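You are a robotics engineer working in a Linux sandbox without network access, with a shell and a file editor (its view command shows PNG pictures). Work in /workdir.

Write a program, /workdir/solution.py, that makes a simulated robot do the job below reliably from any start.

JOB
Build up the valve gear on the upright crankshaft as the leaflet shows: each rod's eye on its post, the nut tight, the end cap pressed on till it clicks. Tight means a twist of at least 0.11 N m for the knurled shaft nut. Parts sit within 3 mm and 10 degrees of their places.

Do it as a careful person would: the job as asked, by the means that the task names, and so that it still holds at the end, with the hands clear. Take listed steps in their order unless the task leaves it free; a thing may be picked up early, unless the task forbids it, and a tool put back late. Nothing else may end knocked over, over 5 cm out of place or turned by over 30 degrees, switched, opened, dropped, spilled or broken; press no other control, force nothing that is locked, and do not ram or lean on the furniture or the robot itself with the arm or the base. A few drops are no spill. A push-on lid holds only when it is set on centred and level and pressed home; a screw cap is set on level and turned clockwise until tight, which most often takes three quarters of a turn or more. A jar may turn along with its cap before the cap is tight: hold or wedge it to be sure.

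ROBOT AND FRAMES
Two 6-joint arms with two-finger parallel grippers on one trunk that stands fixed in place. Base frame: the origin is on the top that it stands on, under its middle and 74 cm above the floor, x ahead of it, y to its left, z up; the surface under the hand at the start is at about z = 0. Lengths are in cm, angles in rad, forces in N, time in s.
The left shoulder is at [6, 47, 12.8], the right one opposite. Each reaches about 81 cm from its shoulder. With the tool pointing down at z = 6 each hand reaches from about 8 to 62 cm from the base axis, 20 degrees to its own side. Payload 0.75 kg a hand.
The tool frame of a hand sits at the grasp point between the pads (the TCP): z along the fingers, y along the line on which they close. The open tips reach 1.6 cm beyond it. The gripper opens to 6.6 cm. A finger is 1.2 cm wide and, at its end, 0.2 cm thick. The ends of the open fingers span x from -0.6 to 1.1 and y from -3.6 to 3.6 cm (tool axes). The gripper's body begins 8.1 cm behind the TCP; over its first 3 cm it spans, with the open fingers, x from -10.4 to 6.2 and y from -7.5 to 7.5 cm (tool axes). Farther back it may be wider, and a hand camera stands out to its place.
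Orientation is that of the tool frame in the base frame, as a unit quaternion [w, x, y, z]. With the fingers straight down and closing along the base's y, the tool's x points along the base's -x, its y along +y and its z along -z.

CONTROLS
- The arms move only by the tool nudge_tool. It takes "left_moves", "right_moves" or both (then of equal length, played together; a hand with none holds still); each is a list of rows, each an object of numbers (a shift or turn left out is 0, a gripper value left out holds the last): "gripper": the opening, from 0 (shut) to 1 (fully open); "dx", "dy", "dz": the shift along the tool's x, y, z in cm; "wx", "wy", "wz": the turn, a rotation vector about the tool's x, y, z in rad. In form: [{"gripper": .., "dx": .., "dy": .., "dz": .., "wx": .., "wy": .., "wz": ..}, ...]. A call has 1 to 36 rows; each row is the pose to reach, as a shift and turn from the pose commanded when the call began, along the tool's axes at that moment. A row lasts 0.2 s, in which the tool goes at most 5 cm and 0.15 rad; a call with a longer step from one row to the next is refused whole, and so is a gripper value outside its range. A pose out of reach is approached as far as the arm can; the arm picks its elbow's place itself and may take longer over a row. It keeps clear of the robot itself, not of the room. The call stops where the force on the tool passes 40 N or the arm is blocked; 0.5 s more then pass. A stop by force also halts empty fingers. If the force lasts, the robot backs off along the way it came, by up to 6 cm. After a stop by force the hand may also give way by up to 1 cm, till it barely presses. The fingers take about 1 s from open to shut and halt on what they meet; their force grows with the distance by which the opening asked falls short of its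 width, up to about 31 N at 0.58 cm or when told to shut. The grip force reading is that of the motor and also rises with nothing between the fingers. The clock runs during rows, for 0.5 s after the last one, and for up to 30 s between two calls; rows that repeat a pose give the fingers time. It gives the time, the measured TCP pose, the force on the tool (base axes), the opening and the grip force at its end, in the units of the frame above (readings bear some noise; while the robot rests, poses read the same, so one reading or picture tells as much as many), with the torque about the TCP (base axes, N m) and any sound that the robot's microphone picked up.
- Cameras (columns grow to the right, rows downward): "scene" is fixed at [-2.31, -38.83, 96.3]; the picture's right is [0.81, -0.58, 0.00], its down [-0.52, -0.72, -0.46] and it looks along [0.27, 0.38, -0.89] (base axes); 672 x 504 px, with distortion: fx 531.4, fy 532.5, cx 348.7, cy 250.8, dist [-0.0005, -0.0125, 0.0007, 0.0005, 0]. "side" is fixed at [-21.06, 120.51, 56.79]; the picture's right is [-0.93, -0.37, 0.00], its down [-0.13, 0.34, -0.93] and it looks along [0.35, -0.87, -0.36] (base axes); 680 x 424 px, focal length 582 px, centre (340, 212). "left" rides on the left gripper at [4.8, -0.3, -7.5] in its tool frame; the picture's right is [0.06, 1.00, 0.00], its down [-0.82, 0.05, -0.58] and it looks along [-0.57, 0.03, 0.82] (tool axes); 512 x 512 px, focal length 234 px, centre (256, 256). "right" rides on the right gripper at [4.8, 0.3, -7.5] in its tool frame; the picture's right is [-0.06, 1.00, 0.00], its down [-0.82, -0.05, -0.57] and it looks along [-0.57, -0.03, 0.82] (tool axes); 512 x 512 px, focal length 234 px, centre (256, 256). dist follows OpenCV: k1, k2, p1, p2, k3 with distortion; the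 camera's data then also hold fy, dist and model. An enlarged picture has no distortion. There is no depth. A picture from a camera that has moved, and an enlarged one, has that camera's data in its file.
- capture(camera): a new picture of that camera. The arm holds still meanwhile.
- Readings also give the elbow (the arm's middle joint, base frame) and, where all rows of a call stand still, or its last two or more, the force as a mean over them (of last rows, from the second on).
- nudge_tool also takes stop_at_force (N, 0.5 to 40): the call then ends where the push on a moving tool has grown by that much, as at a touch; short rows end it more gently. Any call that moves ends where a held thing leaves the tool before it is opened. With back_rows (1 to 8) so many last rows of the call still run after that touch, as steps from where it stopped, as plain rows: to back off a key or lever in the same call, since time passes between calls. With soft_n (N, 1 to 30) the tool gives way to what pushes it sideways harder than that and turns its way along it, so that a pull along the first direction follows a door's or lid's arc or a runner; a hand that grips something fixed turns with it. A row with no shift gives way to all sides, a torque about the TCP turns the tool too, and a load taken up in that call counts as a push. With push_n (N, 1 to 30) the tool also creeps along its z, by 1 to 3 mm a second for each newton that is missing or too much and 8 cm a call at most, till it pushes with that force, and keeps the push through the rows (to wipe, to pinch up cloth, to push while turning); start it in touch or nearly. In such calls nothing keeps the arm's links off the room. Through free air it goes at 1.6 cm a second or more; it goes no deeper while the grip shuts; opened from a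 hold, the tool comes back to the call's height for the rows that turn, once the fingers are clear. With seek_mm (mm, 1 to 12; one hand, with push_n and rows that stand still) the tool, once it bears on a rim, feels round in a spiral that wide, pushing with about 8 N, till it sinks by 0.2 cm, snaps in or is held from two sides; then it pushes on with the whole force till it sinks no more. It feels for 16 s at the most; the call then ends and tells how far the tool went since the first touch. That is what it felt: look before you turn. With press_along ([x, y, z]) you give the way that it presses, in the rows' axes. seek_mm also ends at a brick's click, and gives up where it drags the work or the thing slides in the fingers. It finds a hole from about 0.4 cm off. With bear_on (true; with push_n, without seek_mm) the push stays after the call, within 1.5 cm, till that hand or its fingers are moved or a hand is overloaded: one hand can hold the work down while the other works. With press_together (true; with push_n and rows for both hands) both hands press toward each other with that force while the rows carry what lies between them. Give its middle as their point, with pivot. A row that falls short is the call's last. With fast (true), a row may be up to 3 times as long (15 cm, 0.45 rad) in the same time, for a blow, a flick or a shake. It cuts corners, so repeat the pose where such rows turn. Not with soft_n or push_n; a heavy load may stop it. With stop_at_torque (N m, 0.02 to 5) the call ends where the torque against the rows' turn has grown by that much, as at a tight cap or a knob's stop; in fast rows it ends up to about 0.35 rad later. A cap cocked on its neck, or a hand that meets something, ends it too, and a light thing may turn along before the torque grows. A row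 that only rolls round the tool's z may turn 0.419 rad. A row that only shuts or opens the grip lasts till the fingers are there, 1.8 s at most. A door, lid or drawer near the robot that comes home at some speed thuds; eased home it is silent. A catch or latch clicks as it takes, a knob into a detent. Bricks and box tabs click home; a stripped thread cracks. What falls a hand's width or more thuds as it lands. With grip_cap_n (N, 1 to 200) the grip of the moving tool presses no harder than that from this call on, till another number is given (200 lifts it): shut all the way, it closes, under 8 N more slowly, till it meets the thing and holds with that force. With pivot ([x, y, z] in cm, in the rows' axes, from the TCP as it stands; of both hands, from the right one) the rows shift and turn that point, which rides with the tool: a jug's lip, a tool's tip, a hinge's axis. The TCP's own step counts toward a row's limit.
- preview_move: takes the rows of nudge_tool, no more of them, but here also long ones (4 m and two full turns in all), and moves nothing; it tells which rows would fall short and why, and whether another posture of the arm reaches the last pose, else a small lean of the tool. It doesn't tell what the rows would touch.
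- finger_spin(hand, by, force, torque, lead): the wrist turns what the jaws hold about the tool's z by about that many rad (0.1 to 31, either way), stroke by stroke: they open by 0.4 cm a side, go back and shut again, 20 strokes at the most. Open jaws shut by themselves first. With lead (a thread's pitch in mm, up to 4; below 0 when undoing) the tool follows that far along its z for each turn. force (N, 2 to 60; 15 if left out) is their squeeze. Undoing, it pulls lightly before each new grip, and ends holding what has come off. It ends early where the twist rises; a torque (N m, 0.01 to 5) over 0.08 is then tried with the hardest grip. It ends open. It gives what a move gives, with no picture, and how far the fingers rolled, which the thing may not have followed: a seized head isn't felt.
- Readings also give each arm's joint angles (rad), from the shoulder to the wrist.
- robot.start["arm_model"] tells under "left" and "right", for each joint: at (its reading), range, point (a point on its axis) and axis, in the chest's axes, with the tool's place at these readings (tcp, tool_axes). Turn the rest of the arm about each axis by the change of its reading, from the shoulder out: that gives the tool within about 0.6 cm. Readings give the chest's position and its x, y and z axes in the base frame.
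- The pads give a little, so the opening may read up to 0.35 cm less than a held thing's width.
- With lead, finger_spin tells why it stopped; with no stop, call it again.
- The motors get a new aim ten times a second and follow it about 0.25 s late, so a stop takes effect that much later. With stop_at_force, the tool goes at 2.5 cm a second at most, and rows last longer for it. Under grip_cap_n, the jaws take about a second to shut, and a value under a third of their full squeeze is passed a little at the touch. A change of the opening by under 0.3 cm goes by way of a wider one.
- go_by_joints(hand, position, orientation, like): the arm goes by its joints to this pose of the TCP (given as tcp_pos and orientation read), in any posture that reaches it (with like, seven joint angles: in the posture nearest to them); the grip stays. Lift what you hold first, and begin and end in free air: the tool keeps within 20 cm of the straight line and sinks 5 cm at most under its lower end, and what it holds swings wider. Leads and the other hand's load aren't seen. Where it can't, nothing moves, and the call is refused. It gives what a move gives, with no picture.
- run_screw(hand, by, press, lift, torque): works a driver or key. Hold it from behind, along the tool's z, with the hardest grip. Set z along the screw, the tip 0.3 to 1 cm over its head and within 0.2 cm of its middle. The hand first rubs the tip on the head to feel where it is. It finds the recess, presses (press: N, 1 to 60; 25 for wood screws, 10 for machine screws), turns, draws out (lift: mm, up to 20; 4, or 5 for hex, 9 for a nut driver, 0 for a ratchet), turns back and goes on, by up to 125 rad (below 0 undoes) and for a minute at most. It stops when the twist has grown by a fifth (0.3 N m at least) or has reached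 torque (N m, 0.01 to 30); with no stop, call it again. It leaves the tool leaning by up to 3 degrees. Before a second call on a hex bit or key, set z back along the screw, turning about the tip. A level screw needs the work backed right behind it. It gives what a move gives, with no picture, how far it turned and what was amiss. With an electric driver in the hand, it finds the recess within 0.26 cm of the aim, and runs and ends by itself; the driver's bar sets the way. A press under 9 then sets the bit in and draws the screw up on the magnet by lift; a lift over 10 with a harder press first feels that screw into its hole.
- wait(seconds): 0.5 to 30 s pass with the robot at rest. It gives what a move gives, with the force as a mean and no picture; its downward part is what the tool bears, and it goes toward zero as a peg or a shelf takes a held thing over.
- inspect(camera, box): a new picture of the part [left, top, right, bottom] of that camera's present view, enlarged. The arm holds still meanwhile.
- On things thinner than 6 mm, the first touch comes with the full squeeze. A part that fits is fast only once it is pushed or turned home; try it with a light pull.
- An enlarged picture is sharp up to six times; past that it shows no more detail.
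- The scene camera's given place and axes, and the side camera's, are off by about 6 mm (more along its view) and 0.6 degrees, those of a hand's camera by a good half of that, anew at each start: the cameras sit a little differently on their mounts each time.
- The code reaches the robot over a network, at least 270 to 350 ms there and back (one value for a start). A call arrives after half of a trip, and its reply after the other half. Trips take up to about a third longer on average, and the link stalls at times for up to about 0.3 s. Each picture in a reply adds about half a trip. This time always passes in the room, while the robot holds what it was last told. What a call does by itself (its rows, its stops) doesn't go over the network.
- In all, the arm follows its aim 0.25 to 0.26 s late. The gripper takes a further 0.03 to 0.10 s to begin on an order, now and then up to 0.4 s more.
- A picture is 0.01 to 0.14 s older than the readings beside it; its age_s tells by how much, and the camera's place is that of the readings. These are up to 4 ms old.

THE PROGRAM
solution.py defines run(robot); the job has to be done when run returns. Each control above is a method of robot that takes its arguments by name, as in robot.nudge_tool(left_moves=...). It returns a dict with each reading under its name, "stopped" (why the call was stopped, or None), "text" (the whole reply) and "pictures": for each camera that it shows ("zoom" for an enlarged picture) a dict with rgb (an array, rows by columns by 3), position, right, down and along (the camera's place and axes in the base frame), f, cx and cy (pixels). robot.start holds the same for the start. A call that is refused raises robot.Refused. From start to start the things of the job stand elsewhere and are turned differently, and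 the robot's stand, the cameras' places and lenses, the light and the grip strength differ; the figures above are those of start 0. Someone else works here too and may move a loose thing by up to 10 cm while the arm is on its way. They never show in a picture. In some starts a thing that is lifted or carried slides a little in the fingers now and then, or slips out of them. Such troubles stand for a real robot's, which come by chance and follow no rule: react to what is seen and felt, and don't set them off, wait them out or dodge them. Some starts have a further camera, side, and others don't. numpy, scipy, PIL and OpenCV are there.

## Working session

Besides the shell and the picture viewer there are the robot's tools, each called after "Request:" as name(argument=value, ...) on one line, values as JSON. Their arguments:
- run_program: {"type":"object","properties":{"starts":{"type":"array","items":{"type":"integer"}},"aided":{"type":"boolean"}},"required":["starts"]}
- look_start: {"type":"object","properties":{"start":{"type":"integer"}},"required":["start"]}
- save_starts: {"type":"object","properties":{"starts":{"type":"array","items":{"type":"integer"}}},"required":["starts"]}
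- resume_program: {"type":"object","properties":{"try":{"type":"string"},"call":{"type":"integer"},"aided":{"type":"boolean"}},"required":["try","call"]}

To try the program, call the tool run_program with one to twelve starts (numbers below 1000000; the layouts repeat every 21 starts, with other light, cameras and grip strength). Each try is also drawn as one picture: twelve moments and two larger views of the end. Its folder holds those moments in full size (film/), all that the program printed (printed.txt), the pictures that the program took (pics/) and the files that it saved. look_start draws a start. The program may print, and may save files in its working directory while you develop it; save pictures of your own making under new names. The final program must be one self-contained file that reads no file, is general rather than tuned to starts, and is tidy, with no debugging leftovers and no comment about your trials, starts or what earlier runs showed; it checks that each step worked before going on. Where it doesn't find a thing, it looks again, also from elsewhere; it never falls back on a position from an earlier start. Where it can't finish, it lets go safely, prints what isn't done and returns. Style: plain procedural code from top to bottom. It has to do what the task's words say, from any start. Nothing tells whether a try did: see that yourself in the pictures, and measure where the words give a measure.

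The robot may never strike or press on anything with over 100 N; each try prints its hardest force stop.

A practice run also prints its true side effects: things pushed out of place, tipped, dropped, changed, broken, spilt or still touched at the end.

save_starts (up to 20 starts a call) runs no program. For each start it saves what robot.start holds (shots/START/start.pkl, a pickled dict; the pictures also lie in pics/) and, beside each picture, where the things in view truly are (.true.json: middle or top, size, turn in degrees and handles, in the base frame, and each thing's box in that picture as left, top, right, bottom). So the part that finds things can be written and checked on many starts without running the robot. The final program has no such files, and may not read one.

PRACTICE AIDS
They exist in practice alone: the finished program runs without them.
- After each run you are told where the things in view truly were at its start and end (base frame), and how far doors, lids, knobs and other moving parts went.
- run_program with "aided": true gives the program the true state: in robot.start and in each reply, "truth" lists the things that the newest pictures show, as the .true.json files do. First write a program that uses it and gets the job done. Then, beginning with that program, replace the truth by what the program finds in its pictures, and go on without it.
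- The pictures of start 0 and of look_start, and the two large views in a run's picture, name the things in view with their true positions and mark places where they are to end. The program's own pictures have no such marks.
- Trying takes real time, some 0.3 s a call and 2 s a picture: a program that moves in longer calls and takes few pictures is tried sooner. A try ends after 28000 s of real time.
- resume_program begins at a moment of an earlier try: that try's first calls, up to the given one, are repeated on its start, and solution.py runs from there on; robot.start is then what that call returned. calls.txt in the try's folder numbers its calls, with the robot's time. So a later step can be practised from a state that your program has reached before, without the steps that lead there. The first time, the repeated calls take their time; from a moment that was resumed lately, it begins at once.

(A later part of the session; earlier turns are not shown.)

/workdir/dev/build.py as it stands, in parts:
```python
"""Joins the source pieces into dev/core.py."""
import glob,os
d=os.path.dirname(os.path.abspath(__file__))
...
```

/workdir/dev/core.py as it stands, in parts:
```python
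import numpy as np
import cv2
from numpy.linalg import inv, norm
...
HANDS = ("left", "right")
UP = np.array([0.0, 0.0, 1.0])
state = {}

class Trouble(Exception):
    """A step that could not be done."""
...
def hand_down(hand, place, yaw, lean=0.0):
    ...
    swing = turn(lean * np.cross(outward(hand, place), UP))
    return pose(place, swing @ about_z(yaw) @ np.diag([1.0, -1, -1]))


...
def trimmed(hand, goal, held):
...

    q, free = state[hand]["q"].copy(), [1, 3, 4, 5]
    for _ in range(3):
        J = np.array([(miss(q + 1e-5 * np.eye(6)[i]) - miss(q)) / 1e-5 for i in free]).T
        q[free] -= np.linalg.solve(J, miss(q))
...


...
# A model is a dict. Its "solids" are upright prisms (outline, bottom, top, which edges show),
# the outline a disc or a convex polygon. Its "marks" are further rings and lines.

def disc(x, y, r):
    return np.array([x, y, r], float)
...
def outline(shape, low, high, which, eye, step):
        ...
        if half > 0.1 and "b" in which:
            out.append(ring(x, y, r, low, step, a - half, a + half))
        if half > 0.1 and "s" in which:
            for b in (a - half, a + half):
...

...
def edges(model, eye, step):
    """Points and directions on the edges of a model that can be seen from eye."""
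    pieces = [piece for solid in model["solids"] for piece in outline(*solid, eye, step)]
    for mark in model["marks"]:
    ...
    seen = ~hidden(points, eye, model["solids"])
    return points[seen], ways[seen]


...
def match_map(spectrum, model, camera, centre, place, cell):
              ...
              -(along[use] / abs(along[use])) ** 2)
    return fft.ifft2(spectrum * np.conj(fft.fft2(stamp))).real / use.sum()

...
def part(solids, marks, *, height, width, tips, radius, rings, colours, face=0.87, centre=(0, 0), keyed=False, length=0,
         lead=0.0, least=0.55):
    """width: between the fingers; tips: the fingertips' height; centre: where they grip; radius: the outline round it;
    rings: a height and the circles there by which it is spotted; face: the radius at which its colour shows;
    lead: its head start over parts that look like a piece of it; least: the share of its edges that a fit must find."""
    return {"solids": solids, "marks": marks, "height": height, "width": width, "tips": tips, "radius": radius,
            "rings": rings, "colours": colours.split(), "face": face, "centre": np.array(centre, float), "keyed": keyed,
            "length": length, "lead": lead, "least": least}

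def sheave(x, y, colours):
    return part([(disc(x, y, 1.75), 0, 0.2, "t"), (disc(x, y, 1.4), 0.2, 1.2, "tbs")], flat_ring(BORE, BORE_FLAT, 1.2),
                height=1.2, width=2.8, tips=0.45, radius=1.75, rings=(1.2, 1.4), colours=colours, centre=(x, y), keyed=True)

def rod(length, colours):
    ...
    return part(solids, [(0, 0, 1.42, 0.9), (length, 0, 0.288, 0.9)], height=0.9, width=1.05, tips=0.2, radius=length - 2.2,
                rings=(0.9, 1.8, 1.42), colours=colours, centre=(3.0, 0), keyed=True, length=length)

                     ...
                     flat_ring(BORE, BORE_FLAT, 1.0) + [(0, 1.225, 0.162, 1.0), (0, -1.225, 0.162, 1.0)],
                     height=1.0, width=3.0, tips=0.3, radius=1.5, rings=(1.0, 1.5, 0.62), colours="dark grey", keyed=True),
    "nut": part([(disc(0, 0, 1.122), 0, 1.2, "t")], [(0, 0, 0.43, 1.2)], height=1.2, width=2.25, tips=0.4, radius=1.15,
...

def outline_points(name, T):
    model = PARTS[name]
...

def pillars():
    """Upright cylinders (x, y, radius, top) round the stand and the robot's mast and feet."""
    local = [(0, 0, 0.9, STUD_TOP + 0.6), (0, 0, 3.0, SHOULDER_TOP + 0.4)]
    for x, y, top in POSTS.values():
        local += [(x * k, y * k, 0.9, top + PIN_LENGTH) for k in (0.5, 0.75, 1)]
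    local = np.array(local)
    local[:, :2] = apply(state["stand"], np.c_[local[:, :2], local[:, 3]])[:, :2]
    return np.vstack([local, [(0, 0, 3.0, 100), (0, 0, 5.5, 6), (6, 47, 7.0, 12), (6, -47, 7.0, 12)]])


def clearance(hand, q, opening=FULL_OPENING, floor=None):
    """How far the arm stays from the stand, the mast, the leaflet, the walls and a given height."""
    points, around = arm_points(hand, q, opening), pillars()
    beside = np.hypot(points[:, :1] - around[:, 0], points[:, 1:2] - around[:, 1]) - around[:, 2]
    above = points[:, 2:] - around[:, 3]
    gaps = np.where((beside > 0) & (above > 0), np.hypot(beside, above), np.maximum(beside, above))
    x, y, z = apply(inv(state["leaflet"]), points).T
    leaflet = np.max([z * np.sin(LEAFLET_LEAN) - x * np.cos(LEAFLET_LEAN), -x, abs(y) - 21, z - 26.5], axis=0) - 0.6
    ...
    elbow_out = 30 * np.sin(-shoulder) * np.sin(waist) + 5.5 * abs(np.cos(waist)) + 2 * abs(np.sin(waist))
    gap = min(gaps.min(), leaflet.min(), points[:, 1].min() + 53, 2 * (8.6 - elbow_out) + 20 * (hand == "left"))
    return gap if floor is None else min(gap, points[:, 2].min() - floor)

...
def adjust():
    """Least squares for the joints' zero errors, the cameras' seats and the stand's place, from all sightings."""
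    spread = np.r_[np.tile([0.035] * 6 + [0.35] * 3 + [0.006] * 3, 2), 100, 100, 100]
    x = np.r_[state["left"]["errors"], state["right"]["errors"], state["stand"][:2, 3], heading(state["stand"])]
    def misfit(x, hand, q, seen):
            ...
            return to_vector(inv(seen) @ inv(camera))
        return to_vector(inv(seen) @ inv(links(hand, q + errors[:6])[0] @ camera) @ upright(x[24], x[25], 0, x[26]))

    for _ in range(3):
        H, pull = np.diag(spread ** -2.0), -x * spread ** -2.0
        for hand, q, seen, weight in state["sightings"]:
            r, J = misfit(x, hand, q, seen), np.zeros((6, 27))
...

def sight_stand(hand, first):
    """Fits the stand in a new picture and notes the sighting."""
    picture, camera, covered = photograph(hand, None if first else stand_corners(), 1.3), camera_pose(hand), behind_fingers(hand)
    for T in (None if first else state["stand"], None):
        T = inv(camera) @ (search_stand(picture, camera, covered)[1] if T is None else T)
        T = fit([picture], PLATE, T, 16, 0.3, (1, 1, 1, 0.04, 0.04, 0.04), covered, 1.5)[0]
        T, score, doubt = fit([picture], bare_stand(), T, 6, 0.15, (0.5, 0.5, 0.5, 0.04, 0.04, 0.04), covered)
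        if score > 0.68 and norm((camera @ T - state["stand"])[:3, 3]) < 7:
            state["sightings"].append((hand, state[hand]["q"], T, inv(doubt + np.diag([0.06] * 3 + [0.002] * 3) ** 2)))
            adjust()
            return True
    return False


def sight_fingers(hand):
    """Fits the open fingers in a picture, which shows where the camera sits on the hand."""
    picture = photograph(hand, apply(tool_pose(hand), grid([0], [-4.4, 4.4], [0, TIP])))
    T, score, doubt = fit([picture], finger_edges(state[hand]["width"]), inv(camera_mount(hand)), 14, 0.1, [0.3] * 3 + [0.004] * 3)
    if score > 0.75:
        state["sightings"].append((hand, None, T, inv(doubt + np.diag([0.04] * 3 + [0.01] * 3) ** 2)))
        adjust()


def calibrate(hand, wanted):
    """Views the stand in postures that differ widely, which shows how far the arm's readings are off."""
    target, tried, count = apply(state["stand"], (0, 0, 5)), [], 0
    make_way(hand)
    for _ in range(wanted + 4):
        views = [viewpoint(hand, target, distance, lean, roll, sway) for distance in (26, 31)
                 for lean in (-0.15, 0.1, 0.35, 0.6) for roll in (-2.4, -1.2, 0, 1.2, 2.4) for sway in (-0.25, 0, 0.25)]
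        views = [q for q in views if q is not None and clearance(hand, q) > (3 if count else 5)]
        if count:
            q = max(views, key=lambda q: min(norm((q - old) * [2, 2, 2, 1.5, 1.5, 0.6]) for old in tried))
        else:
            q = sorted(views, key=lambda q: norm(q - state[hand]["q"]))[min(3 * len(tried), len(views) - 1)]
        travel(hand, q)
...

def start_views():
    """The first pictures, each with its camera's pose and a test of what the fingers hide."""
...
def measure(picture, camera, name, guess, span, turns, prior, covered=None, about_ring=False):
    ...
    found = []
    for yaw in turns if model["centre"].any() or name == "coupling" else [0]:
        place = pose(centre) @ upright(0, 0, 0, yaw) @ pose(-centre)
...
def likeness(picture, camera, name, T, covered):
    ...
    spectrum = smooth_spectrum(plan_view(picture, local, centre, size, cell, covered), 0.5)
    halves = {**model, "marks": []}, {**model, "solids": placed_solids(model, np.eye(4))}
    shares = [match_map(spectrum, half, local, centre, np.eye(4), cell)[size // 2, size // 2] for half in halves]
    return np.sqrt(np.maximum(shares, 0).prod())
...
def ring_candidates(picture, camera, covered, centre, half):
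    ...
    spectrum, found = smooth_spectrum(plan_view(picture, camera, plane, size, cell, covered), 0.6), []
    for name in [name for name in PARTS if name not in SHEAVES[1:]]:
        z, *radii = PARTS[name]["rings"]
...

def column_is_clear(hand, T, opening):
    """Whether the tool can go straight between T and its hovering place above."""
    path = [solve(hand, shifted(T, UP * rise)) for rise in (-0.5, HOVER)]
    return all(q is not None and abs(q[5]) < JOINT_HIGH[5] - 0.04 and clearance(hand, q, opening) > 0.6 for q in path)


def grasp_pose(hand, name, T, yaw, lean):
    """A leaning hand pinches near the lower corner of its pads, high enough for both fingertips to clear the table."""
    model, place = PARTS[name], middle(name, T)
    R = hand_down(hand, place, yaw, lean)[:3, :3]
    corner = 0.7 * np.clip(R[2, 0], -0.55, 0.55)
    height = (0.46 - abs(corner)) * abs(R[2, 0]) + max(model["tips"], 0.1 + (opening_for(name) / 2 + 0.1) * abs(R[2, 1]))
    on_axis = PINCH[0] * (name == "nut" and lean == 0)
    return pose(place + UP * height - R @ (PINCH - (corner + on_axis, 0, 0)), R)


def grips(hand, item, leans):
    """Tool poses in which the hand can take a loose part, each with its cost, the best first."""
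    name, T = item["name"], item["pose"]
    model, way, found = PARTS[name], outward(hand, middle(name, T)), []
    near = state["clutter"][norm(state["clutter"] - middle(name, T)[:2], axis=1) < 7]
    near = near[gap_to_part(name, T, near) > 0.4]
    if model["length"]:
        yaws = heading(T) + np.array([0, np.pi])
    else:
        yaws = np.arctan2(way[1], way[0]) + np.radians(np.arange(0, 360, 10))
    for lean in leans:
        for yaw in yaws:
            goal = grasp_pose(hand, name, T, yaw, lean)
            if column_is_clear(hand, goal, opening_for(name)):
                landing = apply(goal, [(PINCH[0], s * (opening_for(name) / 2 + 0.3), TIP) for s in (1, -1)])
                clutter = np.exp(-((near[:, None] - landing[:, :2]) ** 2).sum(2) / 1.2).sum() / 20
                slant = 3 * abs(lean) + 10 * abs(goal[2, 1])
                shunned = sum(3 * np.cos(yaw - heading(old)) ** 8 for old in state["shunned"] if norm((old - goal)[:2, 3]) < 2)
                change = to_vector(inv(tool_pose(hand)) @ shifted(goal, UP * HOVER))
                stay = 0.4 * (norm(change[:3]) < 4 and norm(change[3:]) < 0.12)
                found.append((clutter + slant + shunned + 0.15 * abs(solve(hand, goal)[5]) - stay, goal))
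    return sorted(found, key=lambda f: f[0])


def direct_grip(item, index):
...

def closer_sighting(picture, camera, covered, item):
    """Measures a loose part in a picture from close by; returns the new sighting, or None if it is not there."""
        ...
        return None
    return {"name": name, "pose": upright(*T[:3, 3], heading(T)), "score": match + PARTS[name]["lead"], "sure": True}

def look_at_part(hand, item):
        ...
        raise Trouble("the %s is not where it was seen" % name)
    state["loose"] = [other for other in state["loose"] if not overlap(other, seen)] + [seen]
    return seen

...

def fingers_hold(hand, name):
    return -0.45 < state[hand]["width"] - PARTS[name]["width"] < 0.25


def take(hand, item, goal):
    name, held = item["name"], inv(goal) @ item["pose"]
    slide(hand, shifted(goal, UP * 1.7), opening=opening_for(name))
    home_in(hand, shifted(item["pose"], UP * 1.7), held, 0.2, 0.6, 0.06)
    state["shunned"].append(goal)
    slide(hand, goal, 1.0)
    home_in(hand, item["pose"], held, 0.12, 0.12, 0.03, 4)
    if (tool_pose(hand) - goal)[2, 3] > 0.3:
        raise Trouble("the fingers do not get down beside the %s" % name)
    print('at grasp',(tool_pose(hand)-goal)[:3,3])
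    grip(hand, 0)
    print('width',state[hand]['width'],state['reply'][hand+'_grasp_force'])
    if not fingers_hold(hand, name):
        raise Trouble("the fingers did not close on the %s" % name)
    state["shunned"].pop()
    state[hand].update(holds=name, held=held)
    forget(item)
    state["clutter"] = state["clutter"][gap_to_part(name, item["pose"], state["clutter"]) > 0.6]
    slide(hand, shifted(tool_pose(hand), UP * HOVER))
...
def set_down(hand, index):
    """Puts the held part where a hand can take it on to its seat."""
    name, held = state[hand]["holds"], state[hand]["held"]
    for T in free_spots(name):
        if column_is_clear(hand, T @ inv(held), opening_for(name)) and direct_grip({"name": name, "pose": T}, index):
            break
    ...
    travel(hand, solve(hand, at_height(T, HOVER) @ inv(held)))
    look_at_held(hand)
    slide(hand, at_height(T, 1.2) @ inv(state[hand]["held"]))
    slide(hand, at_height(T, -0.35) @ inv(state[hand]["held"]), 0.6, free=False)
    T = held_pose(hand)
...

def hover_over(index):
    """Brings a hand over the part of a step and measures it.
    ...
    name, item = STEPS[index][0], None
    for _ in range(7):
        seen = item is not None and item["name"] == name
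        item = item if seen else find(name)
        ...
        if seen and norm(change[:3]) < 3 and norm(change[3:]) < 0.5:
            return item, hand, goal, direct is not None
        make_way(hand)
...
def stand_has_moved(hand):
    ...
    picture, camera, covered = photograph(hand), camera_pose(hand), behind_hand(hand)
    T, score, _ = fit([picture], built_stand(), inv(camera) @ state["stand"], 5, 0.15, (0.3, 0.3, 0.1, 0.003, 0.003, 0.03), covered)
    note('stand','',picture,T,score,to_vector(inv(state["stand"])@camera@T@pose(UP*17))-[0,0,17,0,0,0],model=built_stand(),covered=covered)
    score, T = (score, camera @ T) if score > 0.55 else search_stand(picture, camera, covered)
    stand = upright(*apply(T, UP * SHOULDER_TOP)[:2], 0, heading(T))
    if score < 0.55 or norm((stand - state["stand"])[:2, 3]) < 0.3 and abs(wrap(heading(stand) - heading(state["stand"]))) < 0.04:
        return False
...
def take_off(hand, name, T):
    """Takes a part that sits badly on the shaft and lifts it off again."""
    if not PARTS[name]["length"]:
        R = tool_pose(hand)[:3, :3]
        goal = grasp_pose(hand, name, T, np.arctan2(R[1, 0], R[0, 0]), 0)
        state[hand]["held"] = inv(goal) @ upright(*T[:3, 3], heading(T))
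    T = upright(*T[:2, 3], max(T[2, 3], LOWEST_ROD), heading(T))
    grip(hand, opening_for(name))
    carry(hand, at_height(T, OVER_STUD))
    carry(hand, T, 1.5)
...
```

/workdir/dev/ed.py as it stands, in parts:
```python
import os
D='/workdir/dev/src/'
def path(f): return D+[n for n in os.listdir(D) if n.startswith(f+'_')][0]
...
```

View /tmp/a.png

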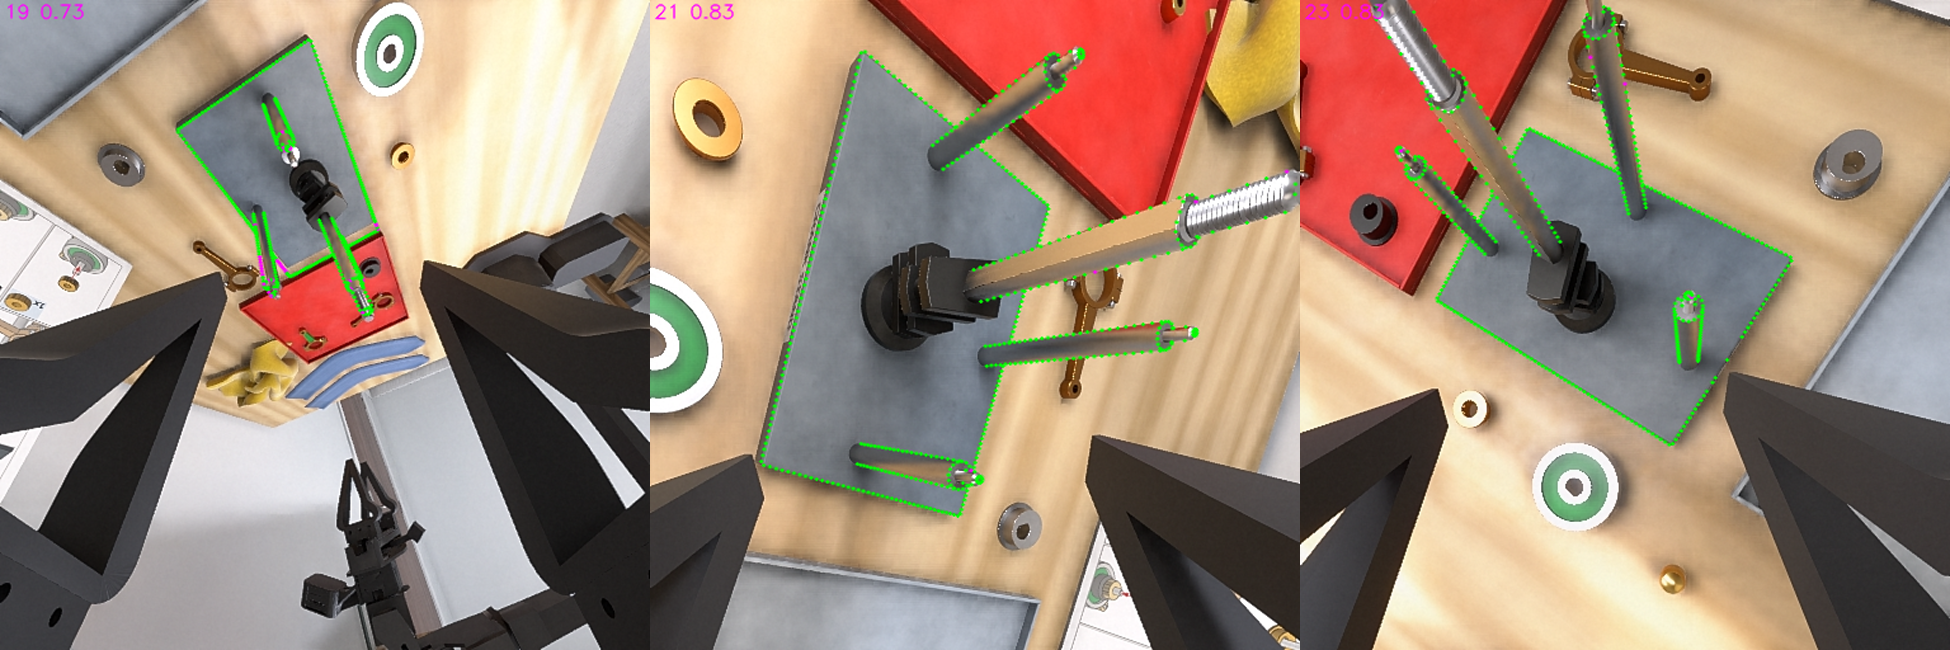

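```bash
cd /workdir; cp -r dev/src dev/src_016; cat > /tmp/e.py <<'EOF'
import sys; sys.path.insert(0,'/workdir/dev')
from ed import *
# ---- edges for tipped models
sub('c','''# the outline a disc or a convex polygon. Its "marks" are further rings and lines.
''','''# the outline a disc or a convex polygon. Its "marks" are further rings and lines.
# If it has a "tipped" pose, all of these are given in that frame.
''')
sub('c','''            out.append(ring(x, y, r, low, step, a - half, a + half))
''','''            out.append(ring(x, y, r, low, step, *((a - half, a + half) if eye[2] > low else ())))
''')
sub('c','''    pieces = [piece for solid''','''    own = model.get("tipped", np.eye(4))
    eye = apply(inv(own), eye)
    pieces = [piece for solid''')
sub('c','''    return points[seen], ways[seen]
''','''    return apply(own, points[seen]), ways[seen] @ own[:3, :3].T
''')
sub('c','''    return fft.ifft2(spectrum * np.conj(fft.fft2(stamp))).real / use.sum()''','''    return fft.ifft2(spectrum * np.conj(fft.fft2(stamp))).real / max(use.sum(), 1)''')
sub('a','''UP = np.array([0.0, 0.0, 1.0])
''','''UP, HEAD_DOWN = np.array([0.0, 0.0, 1.0]), np.diag([1.0, -1, -1])
''')
sub('b','np.diag([1.0, -1, -1])','HEAD_DOWN')
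sub('j','np.diag([1.0, -1, -1])','HEAD_DOWN',2)
# ---- models
sub('d','''         lead=0.0, least=0.55):''','''         even=True, lead=0.0, least=0.55):''')
sub('d','''    lead: its head start''','''    even: whether its outline is the same at any turn;
    lead: its head start''')
sub('d','''"length": length, "lead": lead, "least": least}''','''"length": length, "even": even, "lead": lead, "least": least, "over": 0}''')
sub('d','''colours=colours, centre=(x, y), keyed=True)''','''colours=colours, centre=(x, y), keyed=True,
                even=False)''')
sub('d','''keyed=True, length=length)''','''keyed=True, length=length, even=False)''')
sub('d','''colours="dark grey", keyed=True),''','''colours="dark grey", keyed=True,
                     even=False),''')
sub('d','''def outline_points(name, T):''','''def tipped(name, over):
    """A model of a round part that has fallen over by that angle, its top toward -x."""
    model, R = PARTS[name], about_y(-over)
    (x, y, radius), low, high, _ = max(model["solids"], key=lambda solid: solid[0][2])
    heights = np.vstack([around((*shape[:2], 0), shape[2], *ends) for shape, *ends, _ in model["solids"]]) @ R[2]
    waist = R @ (x, y, (low + high) / 2)
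    return {**model, "solids": [(*solid[:3], "tbs") for solid in model["solids"]], "marks": [(0, 0, BORE, 0)] * (over > 3),
            "tipped": pose((-waist[0], -waist[1], -heights.min()), R), "over": over, "height": np.ptp(heights),
            "width": 2 * radius, "tips": max(waist[2] - heights.min() - 0.6, 0.2), "centre": np.zeros(2), "keyed": False,
            "face": model["face"] if over > 3 else 0.2, "even": over > 3 and model["even"], "least": 0.4}


for kind, lying in {"bush": 1.22, **dict.fromkeys(SHEAVES, 1.91), "coupling": 1.57, "nut": 1.57, "cap": 1.57}.items():
    PARTS["lying " + kind] = tipped(kind, lying)
for kind in ("bush", *SHEAVES, "collar"):
    PARTS["upturned " + kind] = tipped(kind, np.pi)


def postures(name):
    """The names of a part's models: upright, and fallen over."""
    return [other for other in (name, "lying " + name, "upturned " + name) if other in PARTS]


def outline_points(name, T):''')
# ---- clearance
span('e','def pillars','    x, y, z = apply(inv(state["leaflet"])','''def pillars():
    """Upright cylinders (x, y, radius, bottom, top) round the stand, its rods, and the robot's mast and feet."""
    local = [(0, 0, 0.9, 0, STUD_TOP + 0.6), (0, 0, 3.0, SHAFT_FOOT, SHOULDER_TOP + 0.4), (0, 0, 2.2, 0, SHAFT_FOOT)]
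    for x, y, top in POSTS.values():
        local += [(x * k, y * k, 0.9, top - 1 if k < 1 else 0, top + PIN_LENGTH) for k in (0.5, 0.75, 1)]
    local = np.array(local)
    local[:, :2] = apply(state["stand"], np.c_[local[:, :2], local[:, 3]])[:, :2]
    return np.vstack([local, [(0, 0, 3.0, 0, 100), (0, 0, 5.5, 0, 6), (6, 47, 7.0, 0, 12), (6, -47, 7.0, 0, 12)]])


def clearance(hand, q, opening=FULL_OPENING, floor=None):
    """How far the arm stays from the stand, the mast, the leaflet, the walls and a given height, and its body from the trays."""
    points, around = arm_points(hand, q, opening), pillars()
    beside = np.hypot(points[:, :1] - around[:, 0], points[:, 1:2] - around[:, 1]) - around[:, 2]
    above = np.maximum(points[:, 2:] - around[:, 4], around[:, 3] - points[:, 2:])
    gaps = np.where((beside > 0) & (above > 0), np.hypot(beside, above), np.maximum(beside, above))
''')
sub('e','''    gap = min(gaps.min(), leaflet.min(), points[:, 1].min() + 53, 2 * (8.6 - elbow_out) + 20 * (hand == "left"))
''','''    walls = min(points[:, 1].min() + 53, 2 * (8.6 - elbow_out) + 20 * (hand == "left"))
    gap = min(gaps.min(), leaflet.min(), walls, points[:len(HAND_BODY), 2].min() - 1.2)
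''')
# ---- calibration
sub('f','''    """Least squares for the joints' zero errors, the cameras' seats and the stand's place, from all sightings."""''',
'''    """Least squares for the joints' zero errors, the cameras' seats and the stand's place, from all sightings.
    Returns how badly each sighting agrees with the result."""''')
sub('f','''upright(x[24], x[25], 0, x[26])


def stand_corners''','''upright(x[24], x[25], 0, x[26])
    return [misfit(x, *sighting) @ weight @ misfit(x, *sighting) for *sighting, weight in state["sightings"]]


def stand_corners''')
span('f','def sight_stand','def calibrate','''def sight_stand(hand, first):
    """Fits the stand in a new picture and notes the sighting; drops any that is at odds with the others."""
    picture, camera, covered = photograph(hand, None if first else stand_corners(), 1.3), camera_pose(hand), behind_fingers(hand)
    for T in (None if first else state["stand"], None):
        T = inv(camera) @ (search_stand(picture, camera, covered)[1] if T is None else T)
        T = fit([picture], PLATE, T, 16, 0.3, (1, 1, 1, 0.04, 0.04, 0.04), covered, 1.5)[0]
        T, score, doubt = fit([picture], bare_stand(), T, 6, 0.15, (0.5, 0.5, 0.5, 0.04, 0.04, 0.04), covered)
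        print('sight',hand,'%.2f'%score)
        if score > 0.72 and norm((camera @ T - state["stand"])[:3, 3]) < 7:
            state["sightings"].append((hand, state[hand]["q"], T, inv(doubt + np.diag([0.06] * 3 + [0.002] * 3) ** 2)))
            misfits = [misfit * (q is not None) for misfit, (_, q, *_) in zip(adjust(), state["sightings"])]
            print('misfits',np.array(misfits).round())
            if stand_sightings(hand) > 3 and max(misfits) > 30:
                del state["sightings"][np.argmax(misfits)]
                adjust()
            return


def stand_sightings(hand):
    return sum(other == hand and q is not None for other, q, *_ in state["sightings"])


def sight_fingers(hand, picture):
    """Fits the open fingers in a picture, which shows where the camera sits on the hand."""
    fits = [fit([picture], finger_edges(state[hand]["width"]), inv(shifted(MOUNT[hand], shift)), 8, 0.1, [0.3] * 3 + [0.004] * 3)
            for shift in grid([-0.5, 0, 0.5], [-0.3, 0.3], [-0.5, 0, 0.5])]
    T, score, doubt = max(fits, key=lambda f: f[1])
    print('fingers',hand,'%.2f'%score)
    if score > 0.78:
        state["sightings"].append((hand, None, T, inv(doubt + np.diag([0.04] * 3 + [0.01] * 3) ** 2)))
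        adjust()
    return score > 0.78


''')
span('f','''    target, tried, count = apply''','def start_views','''    target, tried = apply(state["stand"], (0, 0, 5)), []
    fingers_seen = sight_fingers(hand, state["robot"].start["pictures"][hand])
    make_way(hand)
    while len(tried) < wanted + 6 and (stand_sightings(hand) < wanted or not fingers_seen):
        first = stand_sightings(hand) == 0
        views = [viewpoint(hand, target, distance, lean, roll, sway) for distance in (26, 31)
                 for lean in (-0.15, 0.1, 0.35, 0.6) for roll in (-2.4, -1.2, 0, 1.2, 2.4) for sway in (-0.25, 0, 0.25)]
        views = [q for q in views if q is not None and clearance(hand, q) > (5 if first else 3)]
        if not views:
            break
        if first:
            q = sorted(views, key=lambda q: norm(q - state[hand]["q"]))[min(3 * len(tried), len(views) - 1)]
        else:
            q = max(views, key=lambda q: min(norm((q - old) * [2, 2, 2, 1.5, 1.5, 0.6]) for old in tried))
        travel(hand, q)
        tried.append(q)
        sight_stand(hand, first)
        fingers_seen = fingers_seen or sight_fingers(hand, photograph(hand))
    if stand_sightings(hand) < 2:
        raise Trouble("the %s hand's camera does not make out the stand" % hand)


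''')
# ---- survey
sub('g','''turns if model["centre"].any() or name == "coupling" else [0]:''','''[0] if model["even"] else turns:''')
sub('g','''    halves = {**model, "marks": []}, {**model, "solids": placed_solids(model, np.eye(4))}
''','''    with_edges = lambda which: {**model, "solids": [(*solid[:3], which) for solid in model["solids"]]}
    halves = ({**model, "marks": []}, with_edges("")) if model["marks"] else (with_edges("tb"), with_edges("s"))
''')
sub('g','''    for name in [name for name in PARTS if name not in SHEAVES[1:]]:''','''    for name in [name for name in PARTS if name not in SHEAVES[1:] and not PARTS[name]["over"]]:''')
# ---- grips
span('h','def column_is_clear','def closer_sighting','''def column_is_clear(hand, T, opening):
    """Whether the tool can go straight between T and its hovering place above."""
    path = [solve(hand, shifted(T, UP * rise)) for rise in (-0.4, 0, HOVER / 2, HOVER)]
    return (all(q is not None and abs(q[5]) < JOINT_HIGH[5] - 0.04 for q in path) and np.ptp([q[5] for q in path]) < 1
            and all(clearance(hand, q, opening) > 0.6 for q in path[1:]))


def pitched(yaw, pitch):
    """The hand's orientation with the camera's side toward yaw and lowered by pitch."""
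    return about_z(yaw) @ about_y(pitch) @ HEAD_DOWN


def grasp_pose(name, T, R):
    """A leaning hand pinches near the lower corner of its pads, high enough for both fingertips to clear the table."""
    model, corner = PARTS[name], 0.7 * np.clip(R[2, 0], -0.55, 0.55)
    height = (0.46 - abs(corner)) * abs(R[2, 0]) + max(model["tips"], 0.1 + (opening_for(name) / 2 + 0.1) * abs(R[2, 1]))
    on_axis = PINCH[0] * (name == "nut" and R[2, 2] < -0.999)
    return pose(middle(name, T) + T[:3, 2] * height - R @ (PINCH - (corner + on_axis, 0, 0)), R)


def grips(hand, item, level_only=False):
    """Tool poses in which the hand can take a loose part, each with its cost, the best first."""
    name, T = item["name"], item["pose"]
    model, place, found = PARTS[name], middle(name, T), []
    near = state["clutter"][norm(state["clutter"] - place[:2], axis=1) < 6]
    near = near[gap_to_part(name, T, near) > 0.35]
    near = np.c_[near, np.full(len(near), place[2] + 0.8)]
    if model["length"] or 0 < model["over"] < 3:
        yaws = heading(T) + np.array([0, np.pi])
    else:
        yaws = np.angle(outward(hand, place)[:2] @ [1, 1j]) + np.radians(np.arange(0, 360, 10))
    turns = [pitched(yaw, 0) for yaw in yaws]
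    if not level_only:
        turns += [hand_down(hand, place, yaw, lean)[:3, :3] for lean in np.arange(-5, 5) * 0.15 if lean for yaw in yaws]
        turns += [pitched(yaw, pitch) for pitch in (-0.7, -0.6, -0.45, -0.25, 0.25, 0.45, 0.6, 0.7) for yaw in yaws]
    for R in turns:
        goal = grasp_pose(name, T, R)
        q = solve(hand, goal)
        if q is None:
            continue
        beyond = abs(apply(inv(goal), near) - PINCH)[:, :2] - (0.55, opening_for(name) / 2 + 0.6)
        clutter = np.exp(-(np.maximum(beyond, 0) ** 2).sum(1) / 0.3 ** 2).sum() / 15
        lean = 8 * (0.65 - R[2, 0]) if model["over"] else 3 * np.arccos(min(-R[2, 2], 1))
        shunned = sum(4 * (old[:3, 1] @ R[:, 1]) ** 8 for old in state["shunned"] if norm((old - goal)[:2, 3]) < 2)
        change = to_vector(inv(tool_pose(hand)) @ shifted(goal, UP * HOVER))
        stay = 0.5 * item.get("looks", 0) * (norm(change[:3]) < 3 and norm(change[3:]) < 0.12)
        found.append((clutter + lean + 10 * abs(R[:, 1] @ T[:3, 2]) + shunned + 0.15 * abs(q[5]) - stay, goal))
    return ((cost, goal) for cost, goal in sorted(found, key=lambda f: f[0]) if column_is_clear(hand, goal, opening_for(name)))


def direct_grips(item, index):
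    """For each hand that can take a part straight to its seat, the cost and tool pose of its best grip."""
    for hand in HANDS if item["name"] == STEPS[index][0] and tilt(item["pose"]) < 0.05 else ():
        far = norm((state["stand"][:3, 3] - SHOULDER[hand])[:2])
        for cost, goal in grips(hand, item, True) if far < 59 else ():
            if delivery(hand, index, inv(goal) @ item["pose"]) is not None:
                yield cost + 0.25 * max(far - 50, 0), hand, goal
                break


def best_grip(item, index):
    """The hand and tool pose for taking a loose part, and whether it can go straight to its seat so held."""
    found = [(*option, True) for option in direct_grips(item, index)]
    found += [(cost + 3, hand, goal, False) for hand in HANDS for cost, goal in islice(grips(hand, item), 1)]
    if not found:
        forget(item)
        state["doubted"].append(item)
        raise Trouble("the %s lies out of reach" % item["name"])
    return min(found, key=lambda f: f[0])[1:]


''')
sub('a','import numpy as np\n','from itertools import islice\n\nimport numpy as np\n')
sub('h','''"score": match + PARTS[name]["lead"], "sure": True}''','''"score": match + PARTS[name]["lead"], "sure": True}''')
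sub('h','''    state["loose"] = [other for other in state["loose"] if not overlap(other, seen)] + [seen]
''','''    seen["looks"] = item.get("looks", 0) + 1
    state["loose"] = [other for other in state["loose"] if not overlap(other, seen)] + [seen]
''')
span('h','def fingers_hold','''    state["shunned"].pop()''','''def fingers_hold(hand, name):
    return -(0.9 if PARTS[name]["over"] else 0.35) < state[hand]["width"] - PARTS[name]["width"] < 0.12


def take(hand, item, goal):
    name, held, item["looks"] = item["name"], inv(goal) @ item["pose"], 0
    slide(hand, shifted(goal, UP * 1.7), opening=opening_for(name))
    home_in(hand, shifted(item["pose"], UP * 1.7), held, 0.2, 0.6, 0.06)
    state["shunned"].append(goal)
    for height in (0.7, 0):
        slide(hand, shifted(goal, UP * height), 1.0)
        if (tool_pose(hand) - goal)[2, 3] > height + 0.3 and state["reply"][hand + "_ft_force"][2] > 12:
            raise Trouble("a fingertip lands on something beside the %s" % name)
    home_in(hand, item["pose"], held, 0.12, 0.12, 0.03, 4)
    if (tool_pose(hand) - goal)[2, 3] > 0.3:
        raise Trouble("the fingers do not get down beside the %s" % name)
    print('at grasp',(tool_pose(hand)-goal)[:3,3])
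    grip(hand, 0)
    print('width',state[hand]['width'],state['reply'][hand+'_grasp_force'])
    if not fingers_hold(hand, name):
        raise Trouble("the fingers did not close on the %s" % name)
''')
sub('h','''and direct_grip({"name": name, "pose": T}, index):''','''and (
                PARTS[name]["over"] or any(direct_grips({"name": name, "pose": T}, index))):''')
sub('h','''def hover_over(index):''','''def tip_upright(hand):
    """Tips a part that was taken up fallen over, and lets it settle upright. Returns False if the grip does not allow that."""
    name, held = state[hand]["holds"], state[hand]["held"]
    wanted = PARTS[name]["over"] - np.arcsin(held[0, 2])
    pitch = min(wanted, 1.35 if PARTS[name]["over"] > 3 else 1.0)
    if wanted - pitch > 1.2 or 0 < PARTS[name]["over"] < 3 and held[0, 0] < 0:
        return False
    height = max(PARTS[name]["radius"] + 0.4, 1.9 - ((HAND_BODY - PINCH) @ pitched(0, pitch)[2]).min())
    for spot in free_spots("flywheel"):
        goal = pose(spot[:3, 3] + UP * height, pitched(heading(spot), pitch)) @ pose(-PINCH)
        if column_is_clear(hand, goal, opening_for(name)) and route(hand, state[hand]["q"], solve(hand, shifted(goal, UP * HOVER))):
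            break
    else:
        return False
    travel(hand, solve(hand, shifted(goal, UP * HOVER)))
    slide(hand, goal, 1.5)
    print('tip',name,'%.2f %.2f %.1f'%(wanted,pitch,height),goal[:3,3],state[hand]['q'])
    open_fingers(hand)
    state["lost"] = spot[:3, 3]
    slide(hand, shifted(goal, UP * HOVER))
    return True


def hover_over(index):''')
span('h','''        seen = item is not None and item["name"] == name''','''        change = to_vector(inv(tool_pose(hand)) @ shifted(goal, UP * HOVER))
        if seen''','''        seen = item is not None and item["name"] in postures(name)
        item = item if seen else find(name)
        hand, goal, direct = best_grip(item, index)
''')
sub('h','return item, hand, goal, direct is not None','return item, hand, goal, direct')
sub('h','''    for _ in range(7):
        seen''','''    for _ in range(9):
        seen''')
sub('h','''        look_at_held(hand)
        set_down(hand, index)
''','''        if not (PARTS[item["name"]]["over"] and tip_upright(hand)):
            set_down(hand, index)
''')
sub('h','''    for _ in range(3):
        item, hand, goal, direct''','''    for _ in range(5):
        item, hand, goal, direct''')
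sub('h','''    name, held = state[hand]["holds"], state[hand]["held"]
    for T in free_spots(name):''','''    look_at_held(hand)
    name, held = state[hand]["holds"], state[hand]["held"]
    for T in free_spots(name):''')
sub('j','''norm((stand - state["stand"])[:2, 3]) < 0.3 and''','''norm((stand - state["stand"])[:2, 3]) < 0.5 and''')
sub('j','''(0.3, 0.3, 0.1, 0.003, 0.003, 0.03)''','''(0.3, 0.3, 0.3, 0.003, 0.003, 0.03)''')
sub('j','''score > 0.55 else search''','''score > 0.72 else search''')
sub('j','''if score < 0.55 or norm''','''if score < 0.72 or norm''')
sub('k','''        R = tool_pose(hand)[:3, :3]
        goal = grasp_pose(hand, name, T, np.arctan2(R[1, 0], R[0, 0]), 0)
        state[hand]["held"] = inv(goal) @ upright(*T[:3, 3], heading(T))
    T = upright(*T[:2, 3], max(T[2, 3], LOWEST_ROD), heading(T))
''','''        state[hand]["held"] = inv(grasp_pose(name, T, pitched(heading(tool_pose(hand)), 0))) @ T
''')
sub('k','''    if not PARTS[name]["length"]:
        state[hand]["held"]''','''    T = upright(*T[:2, 3], max(T[2, 3], LOWEST_ROD), heading(T))
    if not PARTS[name]["length"]:
        state[hand]["held"]''')
EOF
python3 /tmp/e.py && python3 dev/build.py
cat > dev/undef.py <<'EOF'
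import ast,builtins,sys
src=open(sys.argv[1] if len(sys.argv)>1 else '/workdir/dev/core.py').read(); t=ast.parse(src)
defined=set(dir(builtins)); top=set()
for n in ast.walk(t):
    if isinstance(n,(ast.FunctionDef,ast.ClassDef)): defined.add(n.name); top.add(n.name)
    if isinstance(n,ast.Name) and isinstance(n.ctx,ast.Store): defined.add(n.id); top.add(n.id)
    if isinstance(n,ast.arg): defined.add(n.arg)
    if isinstance(n,ast.alias): defined.add(n.asname or n.name); top.add(n.asname or n.name)
    if isinstance(n,ast.ExceptHandler) and n.name: defined.add(n.name)
used={n.id for n in ast.walk(t) if isinstance(n,ast.Name) and isinstance(n.ctx,ast.Load)}
print('undefined',used-defined,'unused',top-used)
EOF
python3 dev/undef.py
cat > /tmp/t.py <<'EOF'
import sys,time; sys.path.insert(0,'/workdir/dev')
import pickle,numpy as np,harness,core
from core import *
np.set_printoptions(precision=2,suppress=True,linewidth=200)
for n,m in PARTS.items():
    if m['over']: print(n,{k:np.round(m[k],2) for k in ('height','width','tips','radius','even')})
for run,step,ns,name in (('016_start3',6,(197,206,208),'brass sheave'),('016_start3',11,(423,),'nut'),('016_start1',9,(357,359),'flywheel')):
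    d,_=pickle.load(open(f'runs/{run}/state_step{step}.pkl','rb')); state.clear(); state.update(d)
    core.note=lambda *a,**k:0
    for p in harness.pics('runs/'+run,ns):
        h=p['cam']; take_readings(p['read']); cam=camera_pose(h); c=tool_pose(h)[:3,3]
        note_clutter(p,cam,behind_work(h),c,5)
        it=closer_sighting(p,cam,behind_work(h),dict(name=name,pose=upright(c[0],c[1],0.2))); it['looks']=1
        t0=time.time(); b=best_grip(it,step); t1=time.time()-t0
        G=sorted((round(np.degrees(heading(g)))%180,round(c,1)) for c,g in grips(h,it,True))
        print(run,p['n'],b[0],b[2],np.degrees(heading(b[1])).round(),np.arccos(-b[1][2,2]).round(2),'%.1fs'%t1,' '.join('%d:%.1f'%g for g in G[::2]))
EOF
python3 /tmp/t.py
```

```text
undefined {'save', 'note', 'note_survey'} unused {'run', '_'}Traceback (most recent call last):
  File "/tmp/t.py", line 6, in <module>
    if m['over']: print(n,{k:np.round(m[k],2) for k in ('height','width','tips','radius','even')})
                             ~~~~~~~~^^^^^^^^
    return _wrapfunc(a, 'round', decimals=decimals, out=out)
    return _wrapit(obj, method, *args, **kwds)
    result = getattr(arr, method)(*args, **kwds)
numpy._core._exceptions._UFuncOutputCastingError: Cannot cast ufunc 'multiply' output from dtype('float64') to dtype('bool') with casting rule 'same_kind'
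```

```bash
cd /workdir && ls dev dev/src && wc -l dev/src/*.py && cat solution.py && cat dev/build.py && cat dev/harness.py && cat dev/dev_tools.py && cat dev/ed.py
```

```text
dev:
__pycache__
aided.py
ba.py
build.py
close_test.py
core.py
det0.py
det0_eval.py
det1.py
det2.py
det3.py
dev_tools.py
dv.py
ed.py
harness.py
lags.py
leaflets.pkl
lib0.py
mont.py
parts_ba.py
plan_test.py
src
src_016
stand_ba.py
stats.py
undef.py
vis.py

dev/src:
a_geometry.py
b_arm.py
c_edges.py
d_models.py
e_travel.py
f_calibrate.py
g_survey.py
h_handle.py
j_assemble.py
k_main.py
   79 dev/src/a_geometry.py
  225 dev/src/b_arm.py
  218 dev/src/c_edges.py
  178 dev/src/d_models.py
  127 dev/src/e_travel.py
  201 dev/src/f_calibrate.py
  194 dev/src/g_survey.py
  289 dev/src/h_handle.py
  208 dev/src/j_assemble.py
  143 dev/src/k_main.py
 1862 total
import sys; sys.path.insert(0,'/workdir/dev')
import core, harness, dev_tools
def run(robot): harness.wrap(core.run,robot)
"""Joins the source pieces into dev/core.py."""
import glob,os
d=os.path.dirname(os.path.abspath(__file__))
open(d+'/core.py','w').write(''.join(open(f).read() for f in sorted(glob.glob(d+'/src/*.py'))).rstrip()+'\n')
"""Development only: wraps the robot, logs every call to log.pkl, sends prints to out.txt."""
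import sys, pickle, time, traceback, numpy as np
class Spy:
    def __init__(s,robot):
        s._r=robot; s.Refused=robot.Refused; s.start=robot.start; s.log=[]; s.n=0
        s._f=open('log.pkl','wb'); s._put('start',{},robot.start)
    def _put(s,name,k,r):
        d={a:b for a,b in r.items() if a!='pictures'}
        d['pictures']={c:{a:b for a,b in p.items() if a!='rgb'} for c,p in r.get('pictures',{}).items()}
        pickle.dump((s.n,name,k,d),s._f); s._f.flush(); s.n+=1
    def __getattr__(s,name):
        f=getattr(s._r,name)
        def g(**k):
            r=f(**k); s._put(name,k,r); s.latest=r
            return r
        return g
class Stamp:
    def __init__(s,f,spy): s.f=f; s.spy=spy; s.nl=True
    def write(s,t):
        if s.nl and t.strip(): s.f.write(f'[{s.spy.n-1}] ')
        s.f.write(t); s.nl=t.endswith('\n'); s.f.flush()
    def flush(s): pass
def wrap(fn,robot):
    np.set_printoptions(precision=3,suppress=True,linewidth=200)
    spy=Spy(robot); so=sys.stdout; sys.stdout=Stamp(open('out.txt','w'),spy); t0=time.time(); c0=time.process_time()
    try: fn(spy)
    except BaseException: print(traceback.format_exc()); so.write('CRASH '+traceback.format_exc()[-300:])
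    finally: sys.stdout=so
    print('wall %.0f cpu %.0f'%(time.time()-t0,time.process_time()-c0))
def load(d):
    out=[]; f=open(d+'/log.pkl','rb')
    try:
        while True: out.append(pickle.load(f))
    except Exception: pass
    return out
def pics(d,want=None):
    import cv2,os,glob
    fs=sorted([f for f in glob.glob(d+'/pics/*.png') if not os.path.basename(f).startswith('000_')],key=lambda f:int(os.path.basename(f).split('_')[0]))
    out=[]; last=None; i=0
    for n,name,k,r in load(d):
        if 'left_tcp_pos' in r: last=r
        for c,p in r['pictures'].items():
            if n==0: f=f'{d}/pics/000_{c}.png'
            else:
                if i>=len(fs): break
                f=fs[i]; i+=1
            if want is not None and n not in want: continue
            if not os.path.exists(f): continue
            p=dict(p); p['rgb']=cv2.imread(f)[:,:,::-1].copy(); p['n']=n; p['cam']=k.get('camera',c); p['read']=last; p['truth']=r.get('truth'); p['zoom']=c=='zoom'; p['file']=f
            out.append(p)
    return out
"""Development only: notes, overlays, checkpoints."""
import core, pickle, os, numpy as np, cv2, harness
from core import *
import dv
def note(kind,name,picture,T,score,extra='',model=None,covered=None):
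    n=state['robot'].n-1
    print(kind,name,'%.2f'%score,extra)
    os.makedirs('notes',exist_ok=True)
    cv2.imwrite(f'notes/{n:04d}_{kind}.jpg',dv.label(dv.draw(picture,model or PARTS[name],T,0.08 if model is None else 0.15,covered),f'{n} {kind} {name} {score:.2f}'))
core.note=note
def save(tag,**more):
    d={k:v for k,v in state.items() if k not in('robot','reply')}
    pickle.dump((d,more),open(f'state_{tag}.pkl','wb')); print('CHECKPOINT',tag,'call',state['robot'].n-1,'t',state['reply']['time'])
def restore(robot,path):
    d,more=pickle.load(open(path,'rb')); state.clear(); state.update(d); state['robot']=robot; take_readings(robot.start); return more
TRUE={'bush':'bush','bright sheave':'bright','black sheave':'black ecc','brass sheave':'brass','bronze rod':'strap','green rod':'green','collar':'collar','flywheel':'flywheel','coupling':'coupling','nut':'nut','cap':'end cap'}
def true_pose(name,t):
    m=PARTS[name]; c=np.array([*t['centre'][:2],t['foot_top_z'][0]]); yaw=np.radians(t['yaw']+(0 if m['length'] else 90))
    mid=np.r_[(m['length']-1.15)/2,0,0] if m['length'] else np.r_[m['centre'],0]
    return upright(*c,yaw)@pose(-mid)
def truth(name=None):
    ts=state['reply'].get('truth') or []
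    return [(t['name'][:12],t['centre'],t.get('yaw'),t.get('tilt')) for t in ts if name is None or TRUE[name] in t['name']]
def note_survey(hand,view,target,items):
    p,cam,cov=view; n=state['robot'].n-1; os.makedirs('notes',exist_ok=True); im=p['rgb'][:,:,::-1].copy()
    for it in items:
        im=dv.draw(p,PARTS[it['name']],inv(cam)@it['pose'],0.25,cov,im=im); u=pixels(p,apply(inv(cam),middle(it['name'],it['pose'])))
        cv2.putText(im,'%s %.2f'%(it['name'],it['score']),(int(u[0])-40,int(u[1])-22),0,.5,(255,0,255),1,cv2.LINE_AA)
    cv2.imwrite(f'notes/{n:04d}_survey.jpg',dv.label(im,f'{n} {hand} {target[:2].round()}'))
    with open('surveys.pkl','ab') as f: pickle.dump(dict(n=n,hand=hand,pic={k:a for k,a in p.items() if isinstance(k,str)},cam=cam,target=target,q=state[hand]['q'],width=state[hand]['width'],built=state['built'],truth=state['robot'].latest.get('truth')),f)
core.note_survey=note_survey
core.save=save
def kind(t):
    for n,k in TRUE.items():
        if k in t['name'] and 'size' in t and t['size'][0]<11 and 'tray' not in t['name']: return n
def where(name):
    if 'truth' not in state['robot'].start: return ''
    return [(t['centre'],t.get('yaw'),t.get('tilt')) for c in ('scene',) for t in state['robot'].capture(camera=c)['truth'] if kind(t)==name]
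core.where=where
def resume(robot,path):
    restore(robot,path)
    def ready(): pass
    try:
        for index in range(state['built'],len(STEPS)):
            save('step%d'%index); do_step(index); state['built']+=1; print('DONE',index,STEPS[index][0])
    except Trouble as e:
        print('Not done',e); let_go()
    for h in HANDS: park(h)
import os
D='/workdir/dev/src/'
def path(f): return D+[n for n in os.listdir(D) if n.startswith(f+'_')][0]
def sub(f,a,b,n=1):
    f=path(f); s=open(f).read(); assert s.count(a)==n,(f,a,s.count(a)); open(f,'w').write(s.replace(a,b))
def span(f,a,b,new):
    f=path(f); s=open(f).read(); i=s.index(a); j=s.index(b,i) if b else len(s); open(f,'w').write(s[:i]+new+s[j:])
```

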